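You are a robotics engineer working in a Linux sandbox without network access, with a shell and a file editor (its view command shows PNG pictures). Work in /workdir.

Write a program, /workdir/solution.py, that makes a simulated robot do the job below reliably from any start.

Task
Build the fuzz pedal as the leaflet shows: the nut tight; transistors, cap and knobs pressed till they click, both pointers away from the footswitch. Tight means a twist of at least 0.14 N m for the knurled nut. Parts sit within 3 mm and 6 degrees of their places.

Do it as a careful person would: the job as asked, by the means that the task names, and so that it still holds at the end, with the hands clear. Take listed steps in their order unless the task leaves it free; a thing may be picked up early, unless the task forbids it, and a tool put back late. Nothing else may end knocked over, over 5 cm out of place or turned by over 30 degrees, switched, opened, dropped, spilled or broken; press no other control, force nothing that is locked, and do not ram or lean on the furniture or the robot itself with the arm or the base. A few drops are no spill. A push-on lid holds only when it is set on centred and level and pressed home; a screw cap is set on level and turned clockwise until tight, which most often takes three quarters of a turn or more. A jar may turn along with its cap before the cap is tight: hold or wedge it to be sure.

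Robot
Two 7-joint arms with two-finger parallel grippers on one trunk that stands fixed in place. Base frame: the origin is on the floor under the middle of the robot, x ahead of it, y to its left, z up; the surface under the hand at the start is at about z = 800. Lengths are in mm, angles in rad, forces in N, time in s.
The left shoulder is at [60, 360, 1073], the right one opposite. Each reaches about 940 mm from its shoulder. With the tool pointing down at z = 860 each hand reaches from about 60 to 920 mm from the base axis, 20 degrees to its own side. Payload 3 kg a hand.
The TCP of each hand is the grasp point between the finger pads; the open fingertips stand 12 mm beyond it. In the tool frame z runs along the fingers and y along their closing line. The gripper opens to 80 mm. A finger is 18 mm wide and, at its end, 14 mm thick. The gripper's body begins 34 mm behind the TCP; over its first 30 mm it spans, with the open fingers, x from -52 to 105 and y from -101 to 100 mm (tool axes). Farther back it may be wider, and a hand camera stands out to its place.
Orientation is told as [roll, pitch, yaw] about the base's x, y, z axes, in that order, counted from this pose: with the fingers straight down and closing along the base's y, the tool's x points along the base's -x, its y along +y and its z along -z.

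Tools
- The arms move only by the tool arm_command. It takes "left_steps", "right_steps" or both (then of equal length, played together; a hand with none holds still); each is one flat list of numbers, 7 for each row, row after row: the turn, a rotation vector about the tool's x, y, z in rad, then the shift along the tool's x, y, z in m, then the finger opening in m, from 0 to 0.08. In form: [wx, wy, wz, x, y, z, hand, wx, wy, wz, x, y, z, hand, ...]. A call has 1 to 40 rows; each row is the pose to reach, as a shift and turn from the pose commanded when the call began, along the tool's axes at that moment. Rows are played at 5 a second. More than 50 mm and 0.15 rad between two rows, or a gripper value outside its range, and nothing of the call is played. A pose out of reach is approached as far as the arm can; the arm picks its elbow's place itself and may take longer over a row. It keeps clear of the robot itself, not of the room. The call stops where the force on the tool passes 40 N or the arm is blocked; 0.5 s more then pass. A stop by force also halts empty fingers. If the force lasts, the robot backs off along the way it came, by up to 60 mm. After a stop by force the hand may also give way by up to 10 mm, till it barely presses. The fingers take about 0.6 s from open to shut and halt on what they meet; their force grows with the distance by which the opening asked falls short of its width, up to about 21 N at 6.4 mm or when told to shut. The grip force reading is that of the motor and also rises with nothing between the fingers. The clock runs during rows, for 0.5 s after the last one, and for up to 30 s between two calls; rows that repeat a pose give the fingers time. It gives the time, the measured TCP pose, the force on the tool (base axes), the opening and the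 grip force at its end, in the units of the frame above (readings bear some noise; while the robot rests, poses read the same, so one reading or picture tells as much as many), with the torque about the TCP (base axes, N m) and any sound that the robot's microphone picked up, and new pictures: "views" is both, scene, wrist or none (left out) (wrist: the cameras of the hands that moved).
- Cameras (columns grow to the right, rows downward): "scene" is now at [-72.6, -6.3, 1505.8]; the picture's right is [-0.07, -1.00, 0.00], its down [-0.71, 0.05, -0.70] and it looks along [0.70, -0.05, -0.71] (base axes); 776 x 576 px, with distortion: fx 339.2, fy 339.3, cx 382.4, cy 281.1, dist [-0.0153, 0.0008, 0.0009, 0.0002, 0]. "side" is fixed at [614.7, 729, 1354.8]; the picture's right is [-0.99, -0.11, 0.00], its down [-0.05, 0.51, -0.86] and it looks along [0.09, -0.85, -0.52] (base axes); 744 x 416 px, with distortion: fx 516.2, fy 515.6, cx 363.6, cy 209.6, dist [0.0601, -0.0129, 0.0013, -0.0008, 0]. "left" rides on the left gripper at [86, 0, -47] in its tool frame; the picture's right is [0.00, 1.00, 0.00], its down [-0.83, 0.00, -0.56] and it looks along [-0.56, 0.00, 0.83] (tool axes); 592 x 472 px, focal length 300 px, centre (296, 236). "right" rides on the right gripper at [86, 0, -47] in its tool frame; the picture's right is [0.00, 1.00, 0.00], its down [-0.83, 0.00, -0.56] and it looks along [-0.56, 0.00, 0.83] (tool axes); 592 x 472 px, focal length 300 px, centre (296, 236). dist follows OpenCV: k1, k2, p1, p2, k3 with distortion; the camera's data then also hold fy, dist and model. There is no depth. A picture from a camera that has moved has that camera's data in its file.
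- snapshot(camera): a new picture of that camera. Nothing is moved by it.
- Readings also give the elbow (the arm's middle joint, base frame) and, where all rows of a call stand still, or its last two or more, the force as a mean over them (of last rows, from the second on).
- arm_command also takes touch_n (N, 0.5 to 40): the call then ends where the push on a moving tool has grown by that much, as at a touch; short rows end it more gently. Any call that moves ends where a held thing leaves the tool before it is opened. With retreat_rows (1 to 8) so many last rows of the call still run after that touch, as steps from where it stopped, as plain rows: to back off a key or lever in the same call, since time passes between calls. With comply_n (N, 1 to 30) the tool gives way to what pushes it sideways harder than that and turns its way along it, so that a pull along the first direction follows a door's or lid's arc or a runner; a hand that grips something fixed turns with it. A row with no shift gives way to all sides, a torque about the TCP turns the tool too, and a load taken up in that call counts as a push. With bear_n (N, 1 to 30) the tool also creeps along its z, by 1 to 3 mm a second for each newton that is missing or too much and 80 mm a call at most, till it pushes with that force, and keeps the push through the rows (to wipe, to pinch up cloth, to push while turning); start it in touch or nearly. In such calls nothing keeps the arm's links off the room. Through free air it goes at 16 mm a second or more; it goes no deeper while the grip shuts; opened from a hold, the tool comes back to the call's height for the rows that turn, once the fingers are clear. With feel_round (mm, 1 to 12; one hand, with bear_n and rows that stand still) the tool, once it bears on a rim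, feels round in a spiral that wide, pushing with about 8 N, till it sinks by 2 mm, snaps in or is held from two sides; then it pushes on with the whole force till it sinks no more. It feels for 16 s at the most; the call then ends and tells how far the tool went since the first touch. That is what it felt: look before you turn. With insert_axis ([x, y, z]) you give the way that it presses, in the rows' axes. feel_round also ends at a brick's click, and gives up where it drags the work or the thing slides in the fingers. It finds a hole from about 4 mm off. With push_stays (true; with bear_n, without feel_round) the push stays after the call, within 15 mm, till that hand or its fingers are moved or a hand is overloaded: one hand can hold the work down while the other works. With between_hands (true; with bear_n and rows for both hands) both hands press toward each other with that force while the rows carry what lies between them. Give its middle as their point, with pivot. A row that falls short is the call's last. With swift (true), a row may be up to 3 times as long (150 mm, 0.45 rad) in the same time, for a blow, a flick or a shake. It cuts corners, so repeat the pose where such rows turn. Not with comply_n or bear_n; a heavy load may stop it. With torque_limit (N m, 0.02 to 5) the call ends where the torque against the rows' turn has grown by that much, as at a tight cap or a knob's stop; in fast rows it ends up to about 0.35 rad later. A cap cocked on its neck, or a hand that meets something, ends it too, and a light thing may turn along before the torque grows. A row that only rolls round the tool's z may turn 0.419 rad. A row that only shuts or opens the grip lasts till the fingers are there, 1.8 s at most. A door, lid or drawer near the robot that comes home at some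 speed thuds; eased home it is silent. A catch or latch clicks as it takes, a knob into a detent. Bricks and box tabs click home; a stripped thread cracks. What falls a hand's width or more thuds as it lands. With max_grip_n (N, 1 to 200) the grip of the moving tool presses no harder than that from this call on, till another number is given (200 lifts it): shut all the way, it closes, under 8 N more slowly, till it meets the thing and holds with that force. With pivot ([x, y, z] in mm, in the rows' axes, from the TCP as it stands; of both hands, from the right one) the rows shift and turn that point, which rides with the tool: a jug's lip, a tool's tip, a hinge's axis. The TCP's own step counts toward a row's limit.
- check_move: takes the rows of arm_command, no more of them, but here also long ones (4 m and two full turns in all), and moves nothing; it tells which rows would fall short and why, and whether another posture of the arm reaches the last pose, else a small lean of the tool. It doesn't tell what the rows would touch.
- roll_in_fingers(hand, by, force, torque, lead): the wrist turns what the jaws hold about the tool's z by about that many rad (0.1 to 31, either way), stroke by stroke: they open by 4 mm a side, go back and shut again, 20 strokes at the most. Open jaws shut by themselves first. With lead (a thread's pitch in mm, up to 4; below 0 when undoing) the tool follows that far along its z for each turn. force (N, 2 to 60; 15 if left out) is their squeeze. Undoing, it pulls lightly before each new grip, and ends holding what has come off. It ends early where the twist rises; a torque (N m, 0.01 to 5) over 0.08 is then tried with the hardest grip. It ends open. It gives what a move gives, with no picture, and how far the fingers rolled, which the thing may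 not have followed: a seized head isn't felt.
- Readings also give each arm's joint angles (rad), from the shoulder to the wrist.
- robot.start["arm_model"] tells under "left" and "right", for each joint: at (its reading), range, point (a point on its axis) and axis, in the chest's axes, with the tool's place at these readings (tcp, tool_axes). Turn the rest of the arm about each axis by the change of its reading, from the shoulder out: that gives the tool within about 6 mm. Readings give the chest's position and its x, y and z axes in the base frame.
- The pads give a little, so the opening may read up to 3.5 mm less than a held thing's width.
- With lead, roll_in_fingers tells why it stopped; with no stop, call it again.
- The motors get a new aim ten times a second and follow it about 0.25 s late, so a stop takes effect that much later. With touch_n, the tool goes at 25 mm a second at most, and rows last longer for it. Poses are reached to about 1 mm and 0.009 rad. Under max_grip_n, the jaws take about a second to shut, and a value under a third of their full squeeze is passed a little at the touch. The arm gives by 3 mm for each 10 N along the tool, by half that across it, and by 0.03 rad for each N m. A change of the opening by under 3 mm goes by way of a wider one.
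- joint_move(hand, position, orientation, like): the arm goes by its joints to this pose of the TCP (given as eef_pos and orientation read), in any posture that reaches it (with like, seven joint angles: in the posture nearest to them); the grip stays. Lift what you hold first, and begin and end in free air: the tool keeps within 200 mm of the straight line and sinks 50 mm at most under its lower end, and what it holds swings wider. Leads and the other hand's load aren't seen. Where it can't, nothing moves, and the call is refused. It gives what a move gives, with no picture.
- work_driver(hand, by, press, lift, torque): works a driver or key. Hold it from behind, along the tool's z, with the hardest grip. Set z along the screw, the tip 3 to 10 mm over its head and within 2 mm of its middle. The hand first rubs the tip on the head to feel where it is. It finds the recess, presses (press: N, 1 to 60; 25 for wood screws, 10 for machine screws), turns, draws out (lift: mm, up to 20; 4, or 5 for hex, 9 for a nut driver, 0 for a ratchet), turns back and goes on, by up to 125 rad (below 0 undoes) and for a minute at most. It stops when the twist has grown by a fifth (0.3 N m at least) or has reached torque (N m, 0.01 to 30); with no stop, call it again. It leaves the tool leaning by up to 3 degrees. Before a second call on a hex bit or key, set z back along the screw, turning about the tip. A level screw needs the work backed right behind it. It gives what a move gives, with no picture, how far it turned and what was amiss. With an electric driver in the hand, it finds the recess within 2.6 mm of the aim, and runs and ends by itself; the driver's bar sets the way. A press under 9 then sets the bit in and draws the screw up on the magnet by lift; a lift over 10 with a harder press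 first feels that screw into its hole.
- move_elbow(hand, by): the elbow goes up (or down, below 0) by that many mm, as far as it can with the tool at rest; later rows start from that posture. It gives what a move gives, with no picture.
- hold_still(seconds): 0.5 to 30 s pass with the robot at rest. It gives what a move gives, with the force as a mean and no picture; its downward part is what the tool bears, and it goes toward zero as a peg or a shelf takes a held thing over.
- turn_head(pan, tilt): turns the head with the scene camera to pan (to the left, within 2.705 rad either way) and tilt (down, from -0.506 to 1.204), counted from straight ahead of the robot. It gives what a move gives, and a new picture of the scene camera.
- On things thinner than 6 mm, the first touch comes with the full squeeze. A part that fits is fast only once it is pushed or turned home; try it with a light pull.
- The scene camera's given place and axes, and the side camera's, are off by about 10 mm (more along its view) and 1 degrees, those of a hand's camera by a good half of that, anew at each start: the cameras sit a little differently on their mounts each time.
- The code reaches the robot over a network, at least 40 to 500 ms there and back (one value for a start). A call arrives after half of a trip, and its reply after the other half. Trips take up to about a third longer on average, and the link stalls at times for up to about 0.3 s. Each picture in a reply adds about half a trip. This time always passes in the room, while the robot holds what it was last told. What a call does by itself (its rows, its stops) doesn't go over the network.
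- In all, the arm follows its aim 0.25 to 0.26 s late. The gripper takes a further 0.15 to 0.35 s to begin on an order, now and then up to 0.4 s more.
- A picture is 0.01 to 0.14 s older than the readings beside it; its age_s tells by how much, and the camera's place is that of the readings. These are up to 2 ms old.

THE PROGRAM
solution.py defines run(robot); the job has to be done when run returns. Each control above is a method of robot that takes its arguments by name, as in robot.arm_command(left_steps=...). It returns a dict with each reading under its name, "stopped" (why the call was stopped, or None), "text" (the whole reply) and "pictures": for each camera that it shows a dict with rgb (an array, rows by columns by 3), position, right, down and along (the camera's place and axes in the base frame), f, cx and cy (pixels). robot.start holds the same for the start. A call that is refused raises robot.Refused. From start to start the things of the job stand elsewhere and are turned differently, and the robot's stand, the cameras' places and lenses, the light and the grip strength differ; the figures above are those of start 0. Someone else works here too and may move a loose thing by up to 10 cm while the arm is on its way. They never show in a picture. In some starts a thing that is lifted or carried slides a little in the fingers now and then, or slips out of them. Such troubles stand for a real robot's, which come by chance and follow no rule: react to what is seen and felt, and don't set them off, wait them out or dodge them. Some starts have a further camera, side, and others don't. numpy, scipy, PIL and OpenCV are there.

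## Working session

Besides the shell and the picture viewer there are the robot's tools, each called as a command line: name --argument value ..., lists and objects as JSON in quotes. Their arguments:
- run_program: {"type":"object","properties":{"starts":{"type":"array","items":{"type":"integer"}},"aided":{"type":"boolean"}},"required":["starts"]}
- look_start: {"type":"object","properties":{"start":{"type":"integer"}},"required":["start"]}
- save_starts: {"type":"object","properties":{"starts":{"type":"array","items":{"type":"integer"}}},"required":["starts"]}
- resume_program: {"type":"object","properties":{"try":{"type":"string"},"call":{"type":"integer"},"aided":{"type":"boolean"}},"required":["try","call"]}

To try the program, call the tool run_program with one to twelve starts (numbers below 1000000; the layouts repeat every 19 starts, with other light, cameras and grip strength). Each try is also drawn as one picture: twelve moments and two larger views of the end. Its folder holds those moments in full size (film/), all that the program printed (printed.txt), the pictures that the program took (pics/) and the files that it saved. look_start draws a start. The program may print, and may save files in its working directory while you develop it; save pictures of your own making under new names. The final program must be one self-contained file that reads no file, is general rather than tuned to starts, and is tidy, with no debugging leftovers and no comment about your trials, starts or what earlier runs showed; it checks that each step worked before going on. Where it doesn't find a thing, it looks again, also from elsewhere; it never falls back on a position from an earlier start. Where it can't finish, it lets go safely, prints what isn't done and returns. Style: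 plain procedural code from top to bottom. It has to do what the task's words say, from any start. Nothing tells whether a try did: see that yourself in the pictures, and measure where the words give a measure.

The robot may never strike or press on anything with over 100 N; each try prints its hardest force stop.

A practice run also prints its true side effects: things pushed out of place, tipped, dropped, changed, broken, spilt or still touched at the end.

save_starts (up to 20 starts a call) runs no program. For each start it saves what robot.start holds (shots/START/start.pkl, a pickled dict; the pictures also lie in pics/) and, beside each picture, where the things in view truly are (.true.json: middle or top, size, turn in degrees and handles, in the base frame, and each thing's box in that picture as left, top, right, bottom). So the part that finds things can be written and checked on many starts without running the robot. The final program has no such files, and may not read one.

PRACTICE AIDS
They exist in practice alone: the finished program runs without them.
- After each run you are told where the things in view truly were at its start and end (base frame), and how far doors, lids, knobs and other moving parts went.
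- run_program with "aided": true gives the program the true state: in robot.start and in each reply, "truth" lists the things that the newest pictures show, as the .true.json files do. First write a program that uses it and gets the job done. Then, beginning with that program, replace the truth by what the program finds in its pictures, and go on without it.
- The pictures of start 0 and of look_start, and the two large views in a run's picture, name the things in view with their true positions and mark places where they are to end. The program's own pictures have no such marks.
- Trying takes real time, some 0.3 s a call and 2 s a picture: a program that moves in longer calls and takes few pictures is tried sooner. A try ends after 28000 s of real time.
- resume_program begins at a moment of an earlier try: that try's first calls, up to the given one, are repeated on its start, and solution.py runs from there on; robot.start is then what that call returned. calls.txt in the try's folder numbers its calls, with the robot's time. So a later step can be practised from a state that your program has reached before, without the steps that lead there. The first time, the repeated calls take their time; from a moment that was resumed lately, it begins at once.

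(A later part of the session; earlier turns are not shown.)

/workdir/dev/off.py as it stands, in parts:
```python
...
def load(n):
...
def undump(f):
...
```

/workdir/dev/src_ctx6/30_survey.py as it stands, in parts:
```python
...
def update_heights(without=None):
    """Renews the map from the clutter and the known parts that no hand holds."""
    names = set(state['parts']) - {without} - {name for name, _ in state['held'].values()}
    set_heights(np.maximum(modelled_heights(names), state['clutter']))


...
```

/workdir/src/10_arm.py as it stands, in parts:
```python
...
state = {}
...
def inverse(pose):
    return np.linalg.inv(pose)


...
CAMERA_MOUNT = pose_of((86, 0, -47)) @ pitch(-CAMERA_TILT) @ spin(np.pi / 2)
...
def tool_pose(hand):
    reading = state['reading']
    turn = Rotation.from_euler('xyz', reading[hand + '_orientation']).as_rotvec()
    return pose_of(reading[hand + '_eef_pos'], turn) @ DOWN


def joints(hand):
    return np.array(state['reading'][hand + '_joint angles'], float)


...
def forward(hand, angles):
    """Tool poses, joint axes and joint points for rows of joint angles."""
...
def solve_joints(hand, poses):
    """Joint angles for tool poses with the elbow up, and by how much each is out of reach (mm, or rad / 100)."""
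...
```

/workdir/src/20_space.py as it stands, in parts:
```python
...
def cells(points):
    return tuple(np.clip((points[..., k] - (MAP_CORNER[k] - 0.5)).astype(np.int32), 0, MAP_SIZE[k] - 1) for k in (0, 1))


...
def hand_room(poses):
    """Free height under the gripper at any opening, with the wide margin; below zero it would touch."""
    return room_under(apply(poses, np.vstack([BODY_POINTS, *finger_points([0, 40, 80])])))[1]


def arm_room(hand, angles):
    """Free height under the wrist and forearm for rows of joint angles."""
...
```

```bash
cd /workdir; cat src/30_survey.py src/40_models.py src/50_fit.py
```

```text
# ---------------------------------------------------------------- cameras and the bench

def camera(view):
    return view['given'] @ state['correction'][view['hand']]


def project(view, points):
    local = apply(inverse(camera(view)), points)
    return (local / np.maximum(local[..., 2:], 1.0) @ view['lens'].T)[..., :2]


def open_pixels(view):
    """Mask of the pixels that the hand's own fingers leave free."""
    mask = np.full(view['rgb'].shape[:2], 255, np.uint8)
    half = view['opening'] / 2
    boxes = (((-9, 9), (half, half + 15), (-5.5, TIP)), ((-11, 11), (half + 6, half + 28), (-45, -4.5)))
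    for box, mirror in itertools.product(boxes, (1, -1)):
        corners = apply(view['given'] @ inverse(CAMERA_MOUNT), box_points(*box, 99) * [1, mirror, 1])
        cv2.fillConvexPoly(mask, cv2.convexHull(project(view, corners).round().astype(np.int32)), 0)
    return cv2.erode(mask, disc(2), borderValue=0)


def flatten(view, image, plane, size, step):
    """The image as it lies on a plane: rows run along the plane's x, columns along its y."""
    local = inverse(camera(view)) @ plane
    warp = view['lens'] @ np.c_[local[:3, 1] * step, local[:3, 0] * step, local[:3, 3]]
    return cv2.warpPerspective(image, warp, size[::-1], flags=cv2.WARP_INVERSE_MAP | cv2.INTER_LINEAR)


def calibrate(views):
    """Finds how each camera sits on its mount, from features that several pictures share."""
    plane, step = pose_of((450, -480, MAT_Z)), 0.9
    sift = cv2.SIFT_create(nfeatures=900, contrastThreshold=0.02)
    for view in views:
        if 'features' not in view:
            grey = flatten(view, cv2.cvtColor(view['rgb'], cv2.COLOR_RGB2GRAY), plane, (680, 1070), step)
            mask = cv2.erode(flatten(view, open_pixels(view), plane, (680, 1070), step), disc(8))
            spots, words = sift.detectAndCompute(grey, mask)
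            places = apply(plane, np.reshape([(s.pt[1] - 0.25, s.pt[0] - 0.25, 0) for s in spots], (-1, 3)) * step)
            view['features'] = places, unit(apply(inverse(camera(view)), places)), words
    matches = []
    for (i, first), (j, second) in itertools.combinations(enumerate(views), 2):
        (places, rays, words), (places2, rays2, words2) = first['features'], second['features']
        if min(len(places), len(places2)) > 10:
            matches += [(i, j, *rays[a.queryIdx], *rays2[a.trainIdx]) for a, b in cv2.BFMatcher().knnMatch(words, words2, k=2)
                        if a.distance < 0.7 * b.distance and np.linalg.norm(places[a.queryIdx] - places2[a.trainIdx]) < 60]
    matches = np.reshape(matches, (-1, 8))
    i, j = matches[:, :2].astype(int).T
    given = np.array([view['given'] for view in views])
    which = [HANDS.index(view['hand']) for view in views]

    def corrections(x):
        return pose_of(x.reshape(2, 6)[:, :3], x.reshape(2, 6)[:, 3:] / 500)

    def residuals(x):
        cameras = given @ corrections(x)[which]
        a = (cameras[i, :3, :3] @ matches[:, 2:5, None])[..., 0]
        b = (cameras[j, :3, :3] @ matches[:, 5:8, None])[..., 0]
        base = cameras[j, :3, 3] - cameras[i, :3, 3]
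        scale = np.sqrt(np.sum(np.cross(base, a) ** 2 + np.cross(base, b) ** 2, 1)) + 1e-6
        return np.r_[300 * np.sum(np.cross(a, b) * base, 1) / scale, 0.03 * x]

    x = np.zeros(12)
    for spread in (4, 1, 0.3):
        x = least_squares(residuals, x, loss='cauchy', f_scale=spread, max_nfev=15).x
    state['correction'] = dict(zip(HANDS, corrections(x)))


def depth_points(pair):
    """Points on the surfaces that both pictures of a stereo pair show."""
    first, second = (camera(view) for view in pair)
    across = second[:3, 3] - first[:3, 3]
    baseline = np.linalg.norm(across)
    down = unit(np.cross(first[:3, 2], across))
    axes = pose_of(first[:3, 3], Rotation.from_matrix(np.c_[across / baseline, down, np.cross(across / baseline, down)]).as_rotvec())
    lens, (rows, columns), reach = pair[0]['lens'], pair[0]['rgb'].shape[:2], 128
    images, masks = [], []
    for view in pair:
        warp = view['lens'] @ camera(view)[:3, :3].T @ axes[:3, :3] @ inverse(lens) @ [[1, 0, -reach], [0, 1, 0], [0, 0, 1]]
        flags = cv2.WARP_INVERSE_MAP | cv2.INTER_LINEAR
        image = np.log(cv2.GaussianBlur(view['rgb'].astype(np.float32), (0, 0), 0.7) + 12)
        images.append(cv2.warpPerspective(np.clip((image - 2.5) * 82, 0, 255).astype(np.uint8), warp, (columns + reach, rows), flags=flags))
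        masks.append(cv2.warpPerspective(cv2.erode(open_pixels(view), disc(5)), warp, (columns + reach, rows), flags=flags) > 250)
    matcher = cv2.StereoSGBM_create(0, reach, 5, P1=600, P2=4000, disp12MaxDiff=1, uniquenessRatio=12, speckleWindowSize=120,
                                    speckleRange=1, mode=cv2.STEREO_SGBM_MODE_HH)
    shift = matcher.compute(*images) / 16
    v, u = np.nonzero((shift > 4) & masks[0])
    seen = masks[1][v, np.maximum(u - shift[v, u].astype(int), 0)]
    v, u = v[seen], u[seen]
    rays = np.c_[u - reach, v, np.ones(len(u))] @ inverse(lens).T
    return apply(axes, rays * (lens[0, 0] * baseline / shift[v, u])[:, None])


def sensed_layer(pair):
    """Height map of one stereo pair in cells of 2 mm, a little low where it is unsure; 0 where it shows nothing."""
    if 'layer' not in pair[0]:
        points, eye = depth_points(pair), camera(pair[0])[:3, 3]
        distance = np.linalg.norm(points - eye, axis=1)
        layer = np.zeros(np.floor_divide(MAP_SIZE, 2), np.float32)
        lowered = np.where(distance > pair[0]['nearest'], points[:, 2] - (distance / 190) ** 2, 0)
        np.maximum.at(layer, tuple(index // 2 for index in cells(points)), lowered)
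        pair[0]['layer'] = cv2.morphologyEx(layer, cv2.MORPH_CLOSE, disc(1))
    return pair[0]['layer']


def modelled_heights(names):
    heights = np.full(MAP_SIZE, TABLE_Z, np.float32)
    for name in names:
        model, pose = shape_of(name), state['parts'][name]
        rows, columns = cells(apply(pose, model['corners']))
        index = np.mgrid[rows.min():rows.max() + 1, columns.min():columns.max() + 1].reshape(2, -1)
        starts = np.c_[index.T + MAP_CORNER, np.full(index.shape[1], TABLE_Z + 200)]
        tops = TABLE_Z + 200 * (1 - first_hit(model, pose, starts, starts - 200 * UP))
        heights[tuple(index)] = np.maximum(heights[tuple(index)], tops)
    return heights


def update_heights(without=None):
    """Renews the map from the clutter and the known parts that no hand holds."""
    names = set(state['parts']) - {without} - {name for name, _ in state['held'].values()}
    set_heights(np.maximum(modelled_heights(names), state['clutter']))


def bare_ground(views, places):
    """Which places on the ground show the colour of the bare mat or bench in at least two pictures."""
    votes = np.zeros(places.shape[:2])
    for view in views:
        pixels = project(view, places)
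        near = (sample(open_pixels(view), pixels)[..., 0] > 250) & (np.linalg.norm(places - camera(view)[:3, 3], axis=2) < 380)
        colours = sample(view['rgb'], pixels)[near]
        votes[near] += likeness(colours, view['hand'], 'wood') + likeness(colours, view['hand'], 'teal') * (places[near, 2] > TABLE_Z) > 0.6
    return votes >= 2


def note_clutter(pairs, around=None):
    """Maps what the stereo pairs show besides the known parts, everywhere or around one point.

    A height counts where two pairs agree or one shows a broad patch, unless the bare ground is seen there."""
    ranked = np.sort([sensed_layer(pair) for pair in pairs], 0)
    broad = cv2.morphologyEx(ranked[-1], cv2.MORPH_OPEN, disc(5))
    heights = cv2.medianBlur(np.maximum(ranked[-2], np.where(broad > TALL_Z, broad, 0)), 3)
    heights[[0, -1]] = heights[:, [0, -1]] = 0
    closed = cv2.morphologyEx(heights, cv2.MORPH_CLOSE, disc(12))
    heights = np.where((closed > TALL_Z) & (heights == 0), closed, heights)
    places = np.dstack([2 * np.moveaxis(np.indices(heights.shape), 0, 2) + MAP_CORNER + 0.5, heights])
    places[..., 2] = ground_under(places)
    known = state['clutter'][::2, ::2]
    renewed = (heights > 0) & (known < TALL_Z)
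    if around is not None:
        renewed &= np.linalg.norm(places[..., :2] - around[:2], axis=2) < 60
    heights = np.where(renewed, heights, known)
    low = heights < np.where(places[..., 2] > TABLE_Z, TALL_Z, TABLE_Z + 25)
    modelled = cv2.dilate(modelled_heights(set(state['parts']) - {'mat'}), disc(4))[::2, ::2]
    heights[(low & bare_ground(sum(pairs, []), places)) | (heights < places[..., 2] + 3.5)] = 0
    heights[(modelled > TABLE_Z) & (heights < TALL_Z + 10)] = 0
    heights = np.where(low, cv2.morphologyEx(heights, cv2.MORPH_OPEN, disc(1)), heights)
    state['clutter'] = np.kron(heights, np.ones((2, 2), np.float32))
    update_heights()


# ---------------------------------------------------------------- shapes of the kit

def lathe(colour, profile, x=0.0, y=0.0):
    """A round convex solid from (diameter, height) pairs."""
    return colour, np.vstack([ring_points(diameter / 2, z, 24) for diameter, z in profile]) + [x, y, 0]


def drum(colour, diameter, bottom, top, x=0.0, y=0.0):
    return lathe(colour, ((diameter, bottom), (diameter, top)), x, y)


def block(colour, xs, ys, zs):
    return colour, np.array(list(itertools.product(xs, ys, zs)), float)


def shape(solids, spacing):
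    """Bounding planes, edge pieces and surface points of a set of convex solids."""
    planes, edges, skin, colours = [], [], [], []
    random = np.random.default_rng(0)
    for colour, corners in solids:
        hull = ConvexHull(corners)
        normals = hull.equations[:, :3]
        planes.append(np.unique(hull.equations.round(5), axis=0))
        for face, k in itertools.product(range(len(normals)), range(3)):
            other = hull.neighbors[face, k]
            if other > face and normals[face] @ normals[other] < 0.9999:
                a, b = corners[np.delete(hull.simplices[face], k)]
                count = int(np.linalg.norm(b - a) / spacing) + 1
                edges += [(a + (b - a) * (i + 0.5) / count, (b - a) / count, normals[face], normals[other]) for i in range(count)]
        triangles = corners[hull.simplices]
        areas = np.cumsum(np.linalg.norm(np.cross(*np.swapaxes(triangles[:, 1:] - triangles[:, :1], 0, 1)), axis=1) / 2)
        for face in np.searchsorted(areas, np.arange(spacing ** 2, areas[-1], 2 * spacing ** 2)):
            skin.append((random.dirichlet((1, 1, 1)) @ triangles[face], normals[face]))
            colours.append(colour)
    corners = np.vstack([corners for _, corners in solids])
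    return {'solids': solids, 'planes': np.vstack(planes), 'firsts': np.cumsum([0] + [len(p) for p in planes[:-1]]),
            'edges': np.array(edges), 'skin': np.array(skin), 'colours': np.array(colours), 'spacing': spacing,
            'corners': corners, 'middle': (corners.min(0) + corners.max(0)) / 2, 'size': np.ptp(corners, axis=0)}


def knob_solids(colour, pointer):
    return [drum(colour, 22.6, 0, 2.8), lathe(colour, ((20.4, 1), (19.2, 16.3))),
            block(pointer, (1, 11), (-0.8, 0.8), (16.7, 16.9)), drum('black', 6.4, -0.08, 0.5)]


SWITCH_X, CRADLE_X, BOARD_X = -60.0, -28.0, 32.5
SOCKET_X, POT_X, PAIR_Y = -15.5, 21.5, (14.4, -14.4)
SHAPES = {
    'mat': shape([block('wood', (-100, 100), (-260, 260), (-12, 0)), block('teal', (-89, 89), (-249, 249), (-1, 0.08))], 12),
    'base': shape([block('steel', (-78, 78), (-30, 30), (6.6, 7.2)), block('black', (-60, 60), (-12, 12), (0, 7)),
                   block('blue', (-68.8, -51.2), (-8.8, 8.8), (7, 38.3)),
                   drum('steel', 12, 37, 52, SWITCH_X), lathe('steel', ((6, 51), (6, 65), (2.7, 68)), SWITCH_X),
                   block('black', (-41.2, -13.3), (-24.3, 24.3), (7, 7.7))]
                  + [block('black', (x - 1.2, x + 1.2), (-20, 20), (7, 13)) for x in (-43.7, -12.3)]
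                  + [drum('brass', 7.8, 7, 13.2, x, y) for x, y in ((2, 0), (35, 0), (58, 17), (58, -17))]
                  + [lathe('brass', ((4, 13), (4, 19.7), (1.5, 21.5)), x) for x in (2, 35)], 3.0),
    'board': shape([block('green', (-37.6, 37.6), (-24.1, 24.1), (0, 1))]
                   + [drum('black', 5.3, 0.5, 1.08, x) for x in (-30.6, 2.5)]
                   + [solid for y in PAIR_Y for solid in (
                       drum('cream', 12.3, 0.5, 8, SOCKET_X, y), drum('black', 4.9, 7, 8.08, SOCKET_X, y),
                       drum('steel', 16.7, 0.5, 12.7, POT_X, y), drum('brass', 7, 12, 15, POT_X, y),
                       lathe('steel', ((6.1, 14), (6.1, 36.5), (2.5, 40)), POT_X, y))], 2.5),
    'cover': shape([block('orange', (-77, 77), (-29, 29), (0, 33.7)), drum('black', 13.1, 33, 33.78, SWITCH_X)]
                   + [drum('black', 7.6, 33, 33.78, BOARD_X + POT_X, y) for y in PAIR_Y], 3.5),
    'battery': shape([block('black', (-23.8, 21.3), (-12.7, 12.7), (0, 15.6)), block('yellow', (8, 21.4), (-12.8, 12.8), (15.5, 15.9))]
                     + [block('steel', (21, 24.5), (y - 3, y + 3), (6, 11)) for y in (-6.4, 6.4)], 2.0),
    'transistor': shape([lathe('brass', ((2.5, 0), (4.2, 1), (4.2, 6))), drum('steel', 11.2, 5.6, 6.2), drum('steel', 9.2, 6, 16)], 1.0),
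    'nut': shape([drum('brass', 22.2, 0, 9.6), drum('black', 12.5, -0.08, 9.68)], 1.5),
    'cap': shape([lathe('grey', ((22.1, 0), (22.1, 9.2), (19.8, 11.1), (8, 12.7))), drum('black', 6.4, -0.08, 1)], 1.5),
    'cream knob': shape(knob_solids('cream', 'black'), 1.5),
    'blue knob': shape(knob_solids('blue', 'cream'), 1.5)}


def first_hit(model, pose, starts, ends):
    """The share of each line from start to end at which it enters the model; 1 where it doesn't."""
    planes = (model['planes'] @ inverse(pose)).astype(np.float32)
    start, end = (np.asarray(points, np.float32) @ planes[:, :3].T + (planes[:, 3] + 0.03) for points in (starts, ends))
    entering = start - end > 1e-4
    crossing = start / np.where(entering, start - end, np.minimum(start - end, -1e-4))
    enters = np.maximum.reduceat(np.where(entering, crossing, 0), model['firsts'], 1)
    leaves = np.minimum.reduceat(np.where(entering, 1, crossing), model['firsts'], 1)
    return np.where(enters < leaves, enters, 1).min(1)


def shape_of(name):
    return SHAPES[name.rstrip(' 12')]


def middle_of(name, pose=None):
    return apply(state['parts'][name] if pose is None else pose, [shape_of(name)['middle']])[..., 0, :]


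def tilt_of(pose):
    return angle_between(pose[..., :3, 2], UP)


# ---------------------------------------------------------------- fitting shapes to pictures

FINGER = shape([block('black', (-9.5, 9.5), (-0.3, 15.5), (-5, TIP + 0.5)), block('black', (-11, 11), (6, 28), (-60, -4.5))], 50)
SLIDING = (99, 99, 0.01, 1e-4, 1e-4, 9)
MAT_TINT = np.array([4.14, -0.21, 0.05])
# Against the mat: log brightness and its spread, the two ends of a range of (log r/g, log b/g), and its width.
COLOURS = {'teal': (0, 0.35, (0, 0), (0.05, 0), 0.055), 'wood': (0.5, 0.6, (0.38, -0.32), (0.56, -0.56), 0.06),
           'steel': (0.5, 0.7, (0.2, -0.04), (0.3, -0.18), 0.05), 'grey': (-0.25, 0.45, (0.21, -0.05), (0.3, -0.17), 0.05),
           'black': (-0.8, 0.55, (0.22, -0.03), (0.35, -0.25), 0.08), 'cream': (0.9, 0.5, (0.24, -0.17), (0.32, -0.33), 0.04),
           'blue': (0, 0.7, (0, 0.25), (-0.55, 0.55), 0.12), 'green': (0.2, 0.45, (0, -0.28), (-0.7, -0.68), 0.08),
           'orange': (0.4, 0.55, (0.68, -0.6), (0.88, -1.35), 0.08), 'brass': (0.2, 0.7, (0.4, -0.62), (0.58, -1.15), 0.07),
           'yellow': (0.9, 0.35, (0.33, -0.55), (0.42, -1.7), 0.06)}


def sample(image, pixels):
    pixels = np.asarray(pixels, np.float32)
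    flat = pixels.reshape(len(pixels), -1, 2)
    return cv2.remap(image, flat, None, cv2.INTER_LINEAR, borderMode=cv2.BORDER_REPLICATE).reshape(pixels.shape[:-1] + (-1,))


def tones(rgb):
    red, green, blue = np.moveaxis(np.log(rgb.astype(np.float32) + 6), -1, 0)
    return np.stack([green, red - green, blue - green], -1)


def likeness(rgb, hand, colour):
    """How surely each pixel has this colour and not that of the wood or the mat, from 0 to 1."""
    tone = tones(rgb) - state['tint'][hand].astype(np.float32)
    fits = {}
    for name in {colour, 'wood', 'teal'}:
        level, spread, first, last, breadth = COLOURS[name]
        span, chroma = np.float32(np.subtract(last, first)), tone[..., 1:] - np.float32(first)
        off = chroma - np.clip(chroma @ span / (span @ span), 0, 1)[..., None] * span
        fits[name] = np.exp(-0.5 * (((tone[..., 0] - level) / spread) ** 2 + (off[..., 0] ** 2 + off[..., 1] ** 2) / breadth ** 2))
    return fits[colour] / (sum(fits.values()) + 0.04)


def in_sight(view, points, name):
    """Which points lie in the picture with neither a finger nor another part in front of them."""
    eye, pixels = camera(view)[:3, 3], project(view, points)
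    shown = ((pixels > 3) & (pixels < np.array(view['rgb'].shape[1::-1]) - 4)).all(1)
    screens = [(shape_of(other), pose) for other, pose in state['parts'].items() if other != name]
    rays = unit(points - eye)
    for model, pose in screens + [(FINGER, pose) for pose in view['fingers']]:
        middle = pose[:3, :3] @ model['middle'] + pose[:3, 3] - eye
        behind = shown & (middle @ middle - (rays @ middle) ** 2 < model['size'] @ model['size'] / 4)
        if behind.any():
            shown[behind] = first_hit(model, pose, [eye], points[behind] + 0.6 * UP) == 1
    return shown


def outline(model, eye):
    """The model's edges as an eye in its own frame sees them: points, directions and lengths."""
    point, piece, first, second = np.swapaxes(model['edges'], 0, 1)
    ray = eye - point
    faces = (np.einsum('ij,ij->i', first, ray) > 0) * 1 + (np.einsum('ij,ij->i', second, ray) > 0)
    keep = np.flatnonzero((faces == 1) | ((faces == 2) & (np.einsum('ij,ij->i', first, second) < 0.5)))
    keep = keep[first_hit(model, np.eye(4), [eye], point[keep]) == 1]
    along = np.sum(piece[keep] * unit(ray[keep]), 1)
    lengths = np.sqrt(np.maximum(np.sum(piece[keep] ** 2, 1) - along ** 2, 0))
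    return point[keep], piece[keep], lengths * np.where(faces[keep] == 1, 1, 0.7)


def surface(model, eye):
    """The model's surface as an eye in its own frame sees it: points, colours and areas."""
    point, normal = np.swapaxes(model['skin'], 0, 1)
    facing = np.einsum('ij,ij->i', normal, unit(eye - point))
    keep = np.flatnonzero(facing > 0.15)
    keep = keep[first_hit(model, np.eye(4), [eye], point[keep]) == 1]
    return point[keep], model['colours'][keep], facing[keep] * 2 * model['spacing'] ** 2


def eye_in(pose, view):
    return pose[:3, :3].T @ (camera(view)[:3, 3] - pose[:3, 3])


def shown_edges(view, name, pose):
    points, pieces, lengths = outline(shape_of(name), eye_in(pose, view))
    shown = in_sight(view, apply(pose, points), name)
    return points[shown], pieces[shown], lengths[shown]


def nearest_edges(view, pose, points, pieces, reach):
    """For each edge piece: its normal in the picture, how far along it the best edge lies, and how clear that is (0 to 1)."""
    pixels = project(view, apply(pose, points))
    along = unit(project(view, apply(pose, points + 0.1 * pieces)) - pixels)
    normals = along[:, ::-1] * [1, -1]
    count = int(np.ceil(4 * reach)) + 3
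    steps = 0.5 * np.arange(-count, count + 1)
    spots = pixels[:, None, None] + steps[:, None, None] * normals[:, None, None] + along[:, None, None] * [[-1], [0], [1]]
    profile = sample(view['rgb'], spots).mean(2)
    slope = np.linalg.norm(profile[:, 3:] - profile[:, :-3], axis=2)
    before, middle, after = slope[:, :-2], slope[:, 1:-1], slope[:, 2:]
    steps = steps[2:-3] + 0.25 + np.clip(0.25 * (after - before) / np.maximum(2 * middle - before - after, 1e-3), -0.25, 0.25)
    clearness = middle / (middle + 6 + 0.15 * profile.mean((1, 2))[:, None]) * (middle >= np.maximum(before, after))
    best = np.arange(len(steps)), np.argmax(clearness ** 2 * np.exp(-0.5 * (steps / reach) ** 2), 1)
    return normals, steps[best], clearness[best]


def refine(name, start, views, reaches=(2.5, 1.5, 1, 0.7), spreads=(99,) * 6, axes=np.eye(4)):
    """Moves the part's model till its edges lie on those of the pictures.

    The six spreads (shifts and turns along the given axes) hold it near its starting pose."""
    pose, frame = start, axes.copy()
    for reach in reaches:
        edges = [shown_edges(view, name, pose) for view in views]
        for _ in range(2):
            frame[:3, 3] = middle_of(name, pose)
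            back = np.r_[(middle_of(name, start) - frame[:3, 3]) @ frame[:3, :3], turn_of(start @ inverse(pose)) @ frame[:3, :3]]
            rows, errors = [np.diag([0.3] * 3 + [3.0] * 3), np.diag(np.divide(1, spreads))], [np.zeros(6), back / spreads]
            for view, (points, pieces, lengths) in zip(views, edges):
                if len(points) > 4:
                    normals, distances, clearness = nearest_edges(view, pose, points, pieces, reach)
                    placed = apply(pose, points)
                    nudged = project(view, placed + 0.1 * frame[:3, :3].T[:, None]) - project(view, placed)
                    pulls = 10 * np.sum(nudged * normals, 2).T
                    weights = np.sqrt(lengths) * clearness / (1 + (distances / reach) ** 2)
                    rows.append(np.c_[pulls, np.cross(apply(inverse(frame), placed), pulls)] * weights[:, None])
                    errors.append(distances * weights)
            step = np.linalg.lstsq(np.vstack(rows), np.concatenate(errors), rcond=None)[0]
            pose = frame @ pose_of(step[:3], step[3:]) @ inverse(frame) @ pose
    return pose


def agreement(name, pose, views):
    """How well the pictures bear out the part at this pose: the share of its edges that they show,
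    the share of its surface that has the right colour, and the weight of all this evidence."""
    model = shape_of(name)
    edges, areas = np.array([0, 5.0]), {colour: np.array([0, 1.0]) for colour in set(model['colours'])}
    for view in views:
        points, pieces, lengths = shown_edges(view, name, pose)
        if len(points) > 4:
            _, distances, clearness = nearest_edges(view, pose, points, pieces, 0.8)
            edges += [np.minimum(2 * clearness, 1) * np.exp(-0.5 * (distances / 0.7) ** 2) @ lengths, lengths.sum()]
        points, colours, patches = surface(model, eye_in(pose, view))
        shown = in_sight(view, apply(pose, points), name)
        for colour in set(colours[shown]):
            these = shown & (colours == colour)
            found = likeness(sample(view['rgb'], project(view, apply(pose, points[these]))), view['hand'], colour)
            areas[colour] += [found @ patches[these], patches[these].sum()]
    area = sum(areas.values())
    return edges[0] / edges[1], area[0] / area[1], edges @ [1, -0.45] + area @ [1, -0.3] / (2 * model['spacing'])
```

```bash
cd /workdir; d=$(ls -d runs/*033_start11); ls $d | grep -v pkl | head; grep "travel" $d/log.txt | cut -c1-400; tail -3 $d/log.txt | cut -c1-200; awk '$0 ~ /t=(79[0-9]|80[0-6])\./' $d/calls.txt | cut -c1-200 | head; sed -n 1,3p $d/calls.txt | cut -c1-200
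```

```text
calls.txt
film
film.png
log.txt
pics
printed.txt
solution.py
801   travel right stopped in row 11 (right hand): the force on the tool passed its limit at 40 N (the readin 276.0 [ 808. -381.  853.] [-2.29 -1.09  1.5   1.51  1.12  1.8  -0.08] [-0.06  0.95  0.    1.07  0.16  1.26  0.82]
802   travel right stopped in row 2 (right hand): the force on the tool passed its limit at 56 N (the reading 273.2 [ 829. -365.  853.] [-2.38 -1.11  1.54  1.38  1.12  1.8   0.02] [-0.04  1.08  0.    0.83  0.16  1.36  0.85]
1753  assembly 0.86 [613.5 -49.4 811.2] 2.4 TRUE [614.0, -49.0, 846.0] y-88 t0
1753  inspect blue knob [-0.4 -0.2 -1.3] [-0.8  0.   1.5] [  0.74   0.87 508.32] TRUE [668.0, -61.0, 864.0] y-85 t0
1753    dump 62 inspect real 3430
1 1.4 s arm_command
2 2.4 s arm_command
3 5.3 s arm_command
```

```bash
cd /workdir; cat dev/off.py dev/v.py; ls runs | tail -8; du -sh runs; df -h . | tail -1
```

```text
import pickle,glob,sys,time,json,os,re
log=print
def dump(*a,**k): pass
def truth(*a): return ''
for _f in sorted(glob.glob('/workdir/src/[0-8]*.py')): exec(compile(open(_f).read(),_f,'exec'))
class Rb: pass
def load(n):
    f=glob.glob(f'/workdir/runs/02[34]_start{n}/survey.pkl')[0]
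    d=pickle.load(open(f,'rb')); r=Rb(); r.start=d['start']; start_state(r)
    d['low']=[p for p in d['low'] if len(p)==2]
    c=f'/workdir/dev/cache/cal{n}.pkl'
    if os.path.exists(c): state['correction']=pickle.load(open(c,'rb'))
    for p in d['high']+d['low']:
        for v in p:
            T=v['given']@inverse(CAMERA_MOUNT); v.setdefault('nearest',135)
            v.setdefault('fingers',[T@spin(a)@pose_of((0,v['opening']/2,0)) for a in (0,np.pi)])
    return d
def true_things(n):
    T={}
    for f in glob.glob(f'/workdir/shots/{n%19}/pics/*.true.json'):
        for x in json.load(open(f))['things']: T[(x['name'],tuple(x['centre']))]=x
    return list(T.values())
ALL=[3,95,97,99,100,101,102,105,107,109,110,111,113]
def tile(ims,cols,out='/workdir/dev/m.png'):
    h=max(i.shape[0] for i in ims)+2;w=max(i.shape[1] for i in ims)+2
    W=np.zeros(((len(ims)+cols-1)//cols*h,cols*w,3),np.uint8)
    for k,i in enumerate(ims): W[k//cols*h:k//cols*h+i.shape[0],k%cols*w:k%cols*w+i.shape[1]]=i
    cv2.imwrite(out,W[:,:,::-1])
KIND={'pedal base':'base','fuzz circuit board':'board','pedal cover':'cover','nine volt battery':'battery','germanium transistor':'transistor','knurled nut':'nut','footswitch cap':'cap','pointer knob':'knob'}
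def true_pose(t,kind):
    m=SHAPES[kind]; yaw=np.radians(t['yaw']+(0 if kind=='battery' else 90))
    P=pose_of(t['centre'])@spin(yaw+(np.pi if kind=='battery' else 0))@pose_of(-m['middle'])
    return P
def draw(v,model,pose,size=200,pad=1.5,edges=True):
    c=project(v,apply(pose,model['corners'])); mid=(c.min(0)+c.max(0))/2; r=np.ptp(c,axis=0).max()/2*pad; s=size/2/r
    M=np.array([[-s,0,size/2+s*mid[0]],[0,-s,size/2+s*mid[1]]])
    im=cv2.warpAffine(v['rgb'],M,(size,size),flags=cv2.INTER_CUBIC); im=(255*(im/255.)**0.8).astype(np.uint8)
    if edges:
        for p in project(v,apply(pose,outline(model,eye_in(pose,v))[0]))@M[:,:2].T+M[:,2]:
            x,y=np.round(p).astype(int)
            if 0<=x<size and 0<=y<size: im[y:y+1+(s>3),x:x+1+(s>3)]=(255,0,255)
    return im
cv2.setNumThreads(1)
NEW=[116,120,126,128,132]
def load2(n):
    d=pickle.load(open(glob.glob(f'/workdir/runs/02[67]_start{n}/survey.pkl')[0],'rb')); r=Rb(); r.start=d['start']; start_state(r)
    state['correction']=d['correction']; c=f'/workdir/dev/cache/mat{n}.pkl'
    if not os.path.exists(c):
        find_mat(sum(d['high'],[])); pickle.dump((state['parts'],state['tint']),open(c,'wb'))
    state['parts'],state['tint']=pickle.load(open(c,'rb'))
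    for t,_ in d['close']:
        if KIND[t['name']] in ('base','cover'): state['parts'][KIND[t['name']]]=true_pose(t,KIND[t['name']])
    return d
def name_of(t,pairs):
    k=KIND[t['name']]
    if k!='knob': return k
    v=pairs[0][0]; c=sample(v['rgb'],project(v,t['centre']+ring_points(4,2,12)))
    return 'blue knob' if likeness(c,v['hand'],'blue').mean()>0.3 else 'cream knob'
import gzip
def undump(f):
    d=pickle.load(gzip.open(f,'rb'))
    def fat(x):
        if isinstance(x,list): return [fat(y) for y in x]
        if isinstance(x,dict) and 'jpg' in x: return {**x,'rgb':np.ascontiguousarray(cv2.imdecode(x['jpg'],1)[:,:,::-1])}
        return x
    state.clear(); state.update(d['state']); state['clutter']=np.kron(state['clutter']/10,np.ones((2,2))).astype(np.float32); state['doubts']=[]; state['random']=np.random.default_rng(0)
    d={k:fat(v) for k,v in d.items()}
    if 'pairs' in d: d['views']=sum(d['pairs'],[])
    return d
def dfile(run,k): return glob.glob(f'/workdir/runs/{run}/d{k:03d}_*.pkl')[0]
def draw2(v,items,centre,r,size=400):
    mid=project(v,[centre])[0]; s=size/2/(r*300/np.linalg.norm(camera(v)[:3,3]-centre))
    M=np.array([[-s,0,size/2+s*mid[0]],[0,-s,size/2+s*mid[1]]])
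    im=cv2.warpAffine(v['rgb'],M,(size,size),flags=cv2.INTER_CUBIC); im=(255*(im/255.)**0.8).astype(np.uint8)
    for name,pose in items:
        for p in project(v,apply(pose,shown_edges(v,name,pose)[0]))@M[:,:2].T+M[:,2]:
            x,y=np.round(p).astype(int)
            if 0<=x<size and 0<=y<size: im[y:y+2,x:x+2]=(255,0,255)
    return im
# v.py run radius size cols k[:view]...
exec(open('/workdir/dev/off.py').read())
run,r,size,cols=sys.argv[1],float(sys.argv[2]),int(sys.argv[3]),int(sys.argv[4]); ims=[]
run=glob.glob(f'/workdir/runs/*{run}')[-1].split('/')[-1] if not os.path.exists(f'/workdir/runs/{run}') else run
for a in sys.argv[5:]:
    k,*w=a.split(':'); d=undump(dfile(run,int(k))); name=d['name']
    items=[(n,p) for n,p in state['parts'].items() if n not in(name,'mat')]+[(name,d['pose'])]
    for i in ([int(x) for x in w] or range(len(d['views']))): ims.append(draw2(d['views'][i],items,middle_of(name,d['pose']),r,size))
tile(ims,cols)
027_start132
028_start0
029_start4
030_start0
031_start0
032_start0
033_start0
033_start11
1.6G	runs
/dev/vda        252G  3.2G   79G   4% /
```

```bash
cd /workdir; grep -n "dump\|travel" runs/033_start11/log.txt | sed -n 18,30p | cut -c1-90; cat > dev/t_x.py <<'E'
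exec(open('/workdir/dev/off.py').read())
import glob
f=[x for x in sorted(glob.glob('runs/033_start11/d*survey*'))]
print(f)
d=undump(f[4]); update_heights()
print(state['reading']['time_s'], np.array(state['arms']['right']['range']).round(2).tolist())
for q in ([-2.29,-1.09,1.5,1.51,1.12,1.8,-0.08],[-2.38,-1.11,1.54,1.38,1.12,1.8,0.02]):
    P,ax,pt=forward('right',np.array([q])); print(P[0].round(2), pt[0].round(), arm_room('right',np.array([q])), hand_room(P))
h=state['heights'][0]
im=cv2.applyColorMap(np.uint8(np.clip((h-800)*1.0,0,255)),cv2.COLORMAP_JET)[::-1,::-1]
for p in pt[0]:
    r,c=cells(p); cv2.circle(im:=np.ascontiguousarray(im),(1499-int(c),899-int(r)),8,(255,255,255),2)
cv2.imwrite('dev/m.png',cv2.resize(im,None,fx=.6,fy=.6))
for p in d['pairs']:
    for v in p: print(v['hand'],(v['given']@inverse(CAMERA_MOUNT))[:3,3].round())
E
OMP_NUM_THREADS=1 python3 dev/t_x.py
```

```text
111:475    dump 18 over real 896
113:490    dump 19 locate real 919
133:551    dump 20 survey real 1062
135:602    dump 21 locate real 1104
161:657    dump 22 survey real 1294
163:708    dump 23 locate real 1339
182:760    dump 24 survey real 1495
183:801   travel right stopped in row 11 (right hand): the force on the tool passed its li
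184:802   travel right stopped in row 2 (right hand): the force on the tool passed its lim
187:822    dump 25 locate real 1563
205:886    dump 26 survey real 1731
207:931    dump 27 locate real 1772
210:942    dump 28 over real 1789
['runs/033_start11/d001_survey_.pkl', 'runs/033_start11/d011_survey_.pkl', 'runs/033_start11/d020_survey_.pkl', 'runs/033_start11/d022_survey_.pkl', 'runs/033_start11/d024_survey_.pkl', 'runs/033_start11/d026_survey_.pkl']
760.7 [[-2.86, 2.86], [-1.73, 1.73], [-2.86, 2.86], [0.1, 3.04], [-2.86, 2.86], [-0.58, 3.12], [-3.65, 2.08]]
[[-8.10000e-01  5.80000e-01 -9.00000e-02  6.90650e+02]
 [ 5.70000e-01  8.20000e-01  1.10000e-01 -4.26120e+02]
 [ 1.40000e-01  4.00000e-02 -9.90000e-01  1.07982e+03]
 [ 0.00000e+00  0.00000e+00  0.00000e+00  1.00000e+00]] [[  60. -360. 1073.]
 [  60. -360. 1073.]
 [ 244. -149. 1219.]
 [ 305. -206. 1224.]
 [ 642. -393. 1297.]
 [ 642. -393. 1297.]
 [ 700. -437. 1179.]] [199.92634497] [164.95413899]
[[-7.80000e-01  6.20000e-01 -9.00000e-02  7.16060e+02]
 [ 6.20000e-01  7.80000e-01  7.00000e-02 -4.33640e+02]
 [ 1.20000e-01 -0.00000e+00 -9.90000e-01  1.07825e+03]
 [ 0.00000e+00  0.00000e+00  0.00000e+00  1.00000e+00]] [[  60. -360. 1073.]
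 [  60. -360. 1073.]
 [ 265. -165. 1213.]
 [ 321. -225. 1216.]
 [ 666. -395. 1294.]
 [ 666. -395. 1294.]
 [ 725. -441. 1178.]] [194.44354859] [163.57659738]
right [ 611. -229.  956.]
right [ 559. -229.  959.]
right [ 623. -138.  956.]
right [ 640. -187.  957.]
right [ 783. -138.  956.]
right [ 800. -188.  959.]
right [ 771. -229.  957.]
right [ 718. -228.  959.]
left [695.  95. 960.]
left [695. 146. 957.]
left [734. 177. 959.]
left [784. 160. 959.]
left [574. 177. 958.]
left [623. 159. 958.]
left [642. 113. 959.]
left [609.  71. 958.]
```

View /workdir/dev/m.png

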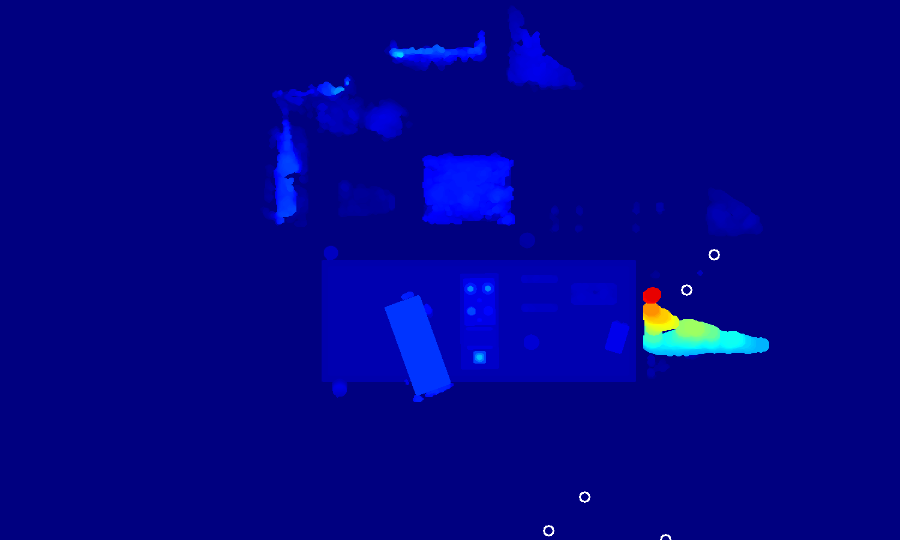

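View /workdir/runs/033_start11/film.png

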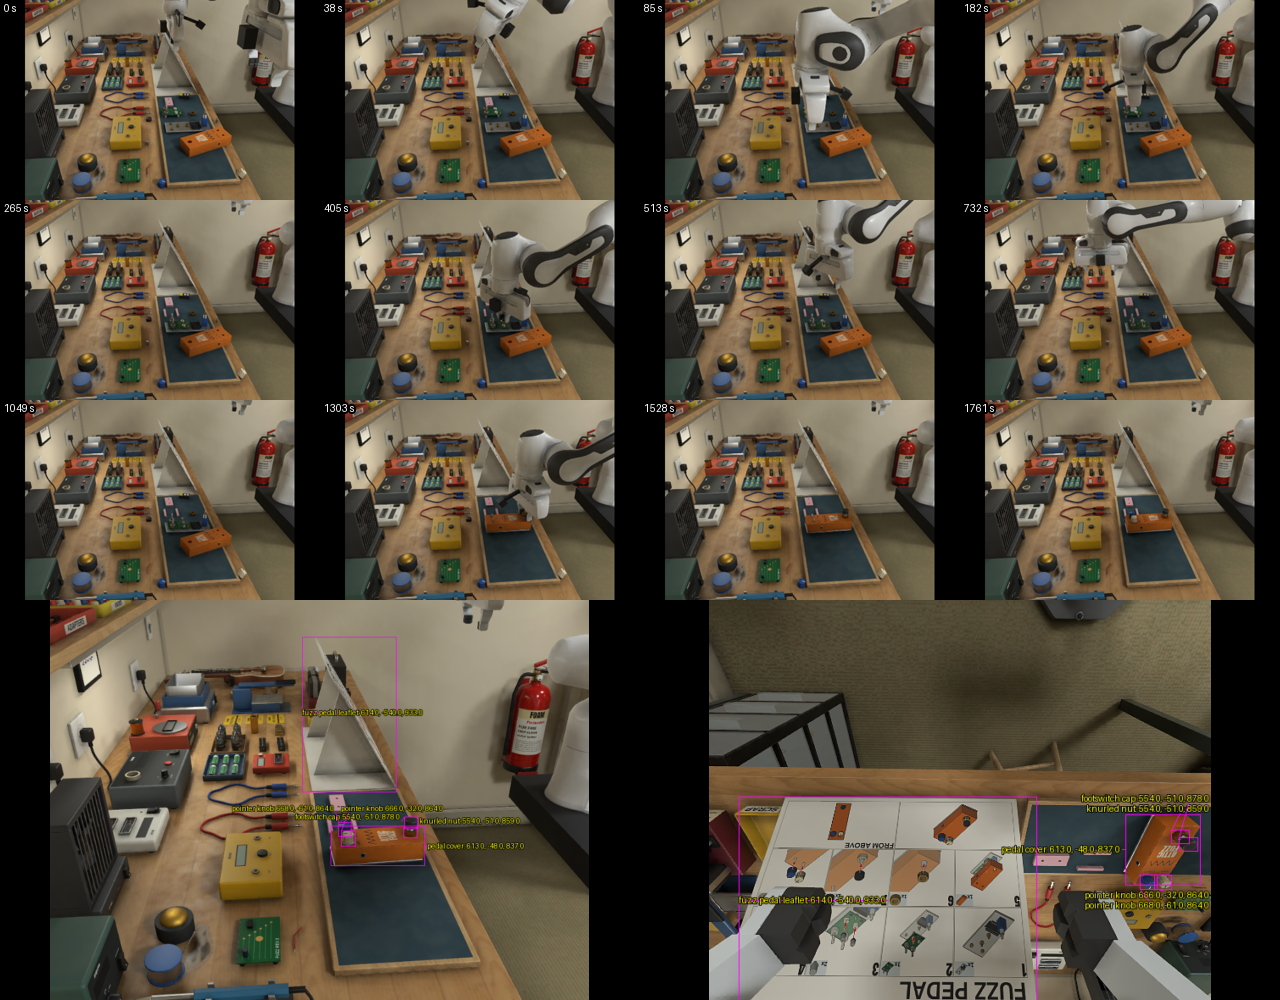

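```bash
cd /workdir; cat > dev/t_x.py <<'E'
exec(open('/workdir/dev/off.py').read())
import glob
np.set_printoptions(suppress=True,precision=2,linewidth=200)
for run in ('033_start11','033_start0'):
  for f in sorted(glob.glob(f'runs/{run}/d*over*'))+sorted(glob.glob(f'runs/{run}/d*held*'))[::4]:
    d=pickle.load(gzip.open(f,'rb')); state.clear(); state.update(d['state'])
    h=d['views'][0]['hand']; q=joints(h); a,b=solve_joints(h,tool_pose(h)[None])
    e=forward(h,np.array([q,a[0]]))[2][:,3]
    print(f.split('/')[-1][:14],h[0],q,(e[0]-e[1]).round(), round(q[6]-a[0,6],2))
E
OMP_NUM_THREADS=1 python3 dev/t_x.py; python3 - <<'E'
import json,glob,numpy as np
P={}
for n in range(19):
    T={}
    for f in glob.glob(f'/workdir/shots/{n}/pics/*.true.json'):
        for x in json.load(open(f))['things']: T[(x['name'],tuple(x['centre']))]=x
    b=[x for x in T.values() if x['name']=='pedal base'][0]['centre']
    for x in T.values(): P.setdefault(x['name'],[]).append(np.subtract(x['centre'],b)[:2])
for k,v in P.items(): print(k,len(v),np.min(v,0),np.max(v,0))
E
```

```text
d004_over_boar r [-2.21 -0.66  2.49  1.84  0.54  0.83 -3.14] [-33.  90. -19.] -0.33
d013_over_tran r [-1.3  -0.93  1.85  2.26  1.17  1.   -0.17] [-136.  192. -111.] -0.74
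d018_over_tran l [-0.24  1.5   1.32  0.86 -1.1   1.23 -0.73] [ 18.  81. -67.] 0.43
d028_over_tran l [-0.02  1.22  0.9   1.03 -0.88  1.25  0.82] [ 36.  77. -40.] 0.31
d033_over_batt l [ 0.54  1.43  1.08  0.61 -0.99  1.28 -0.82] [ 23.  20. -25.] 0.24
fuzz circuit board 19 [  44. -100.] [  45. -100.]
nine volt battery 19 [-126. -235.] [204. 215.]
pedal cover 19 [ -96. -157.] [ 99. 248.]
germanium transistor 38 [-124. -250.] [177. 160.]
knurled nut 19 [-122.  -86.] [136. 316.]
footswitch cap 19 [-124. -246.] [134. 107.]
pointer knob 38 [-123.  -79.] [142. 290.]
jack plug 33 [ 150. -300.] [179. -95.]
fuzz pedal leaflet 18 [   0. -485.] [   0. -485.]
cell tester 2 [ 185. -420.] [ 185. -420.]
pedal base 19 [0. 0.] [0. 0.]
pedal work board 18 [0. 0.] [0. 0.]
soldering iron 7 [249. 320.] [250. 320.]
hook-up wire 11 [145. 188.] [145. 188.]
pedal circuit board 7 [200. 190.] [200. 190.]
cable tester out socket 6 [207.  70.] [207.  70.]
iron stand 1 [240. 320.] [240. 320.]
soldering iron lead 1 [238. 361.] [238. 361.]
cable tester in socket 1 [207. -30.] [207. -30.]
cable tester test button 1 [197.  20.] [197.  20.]Traceback (most recent call last):
  File "/workdir/dev/t_x.py", line 7, in <module>
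    h=d['views'][0]['hand']; q=joints(h); a,b=solve_joints(h,tool_pose(h)[None])
      ~^^^^^^^^^
KeyError: 'views'
```

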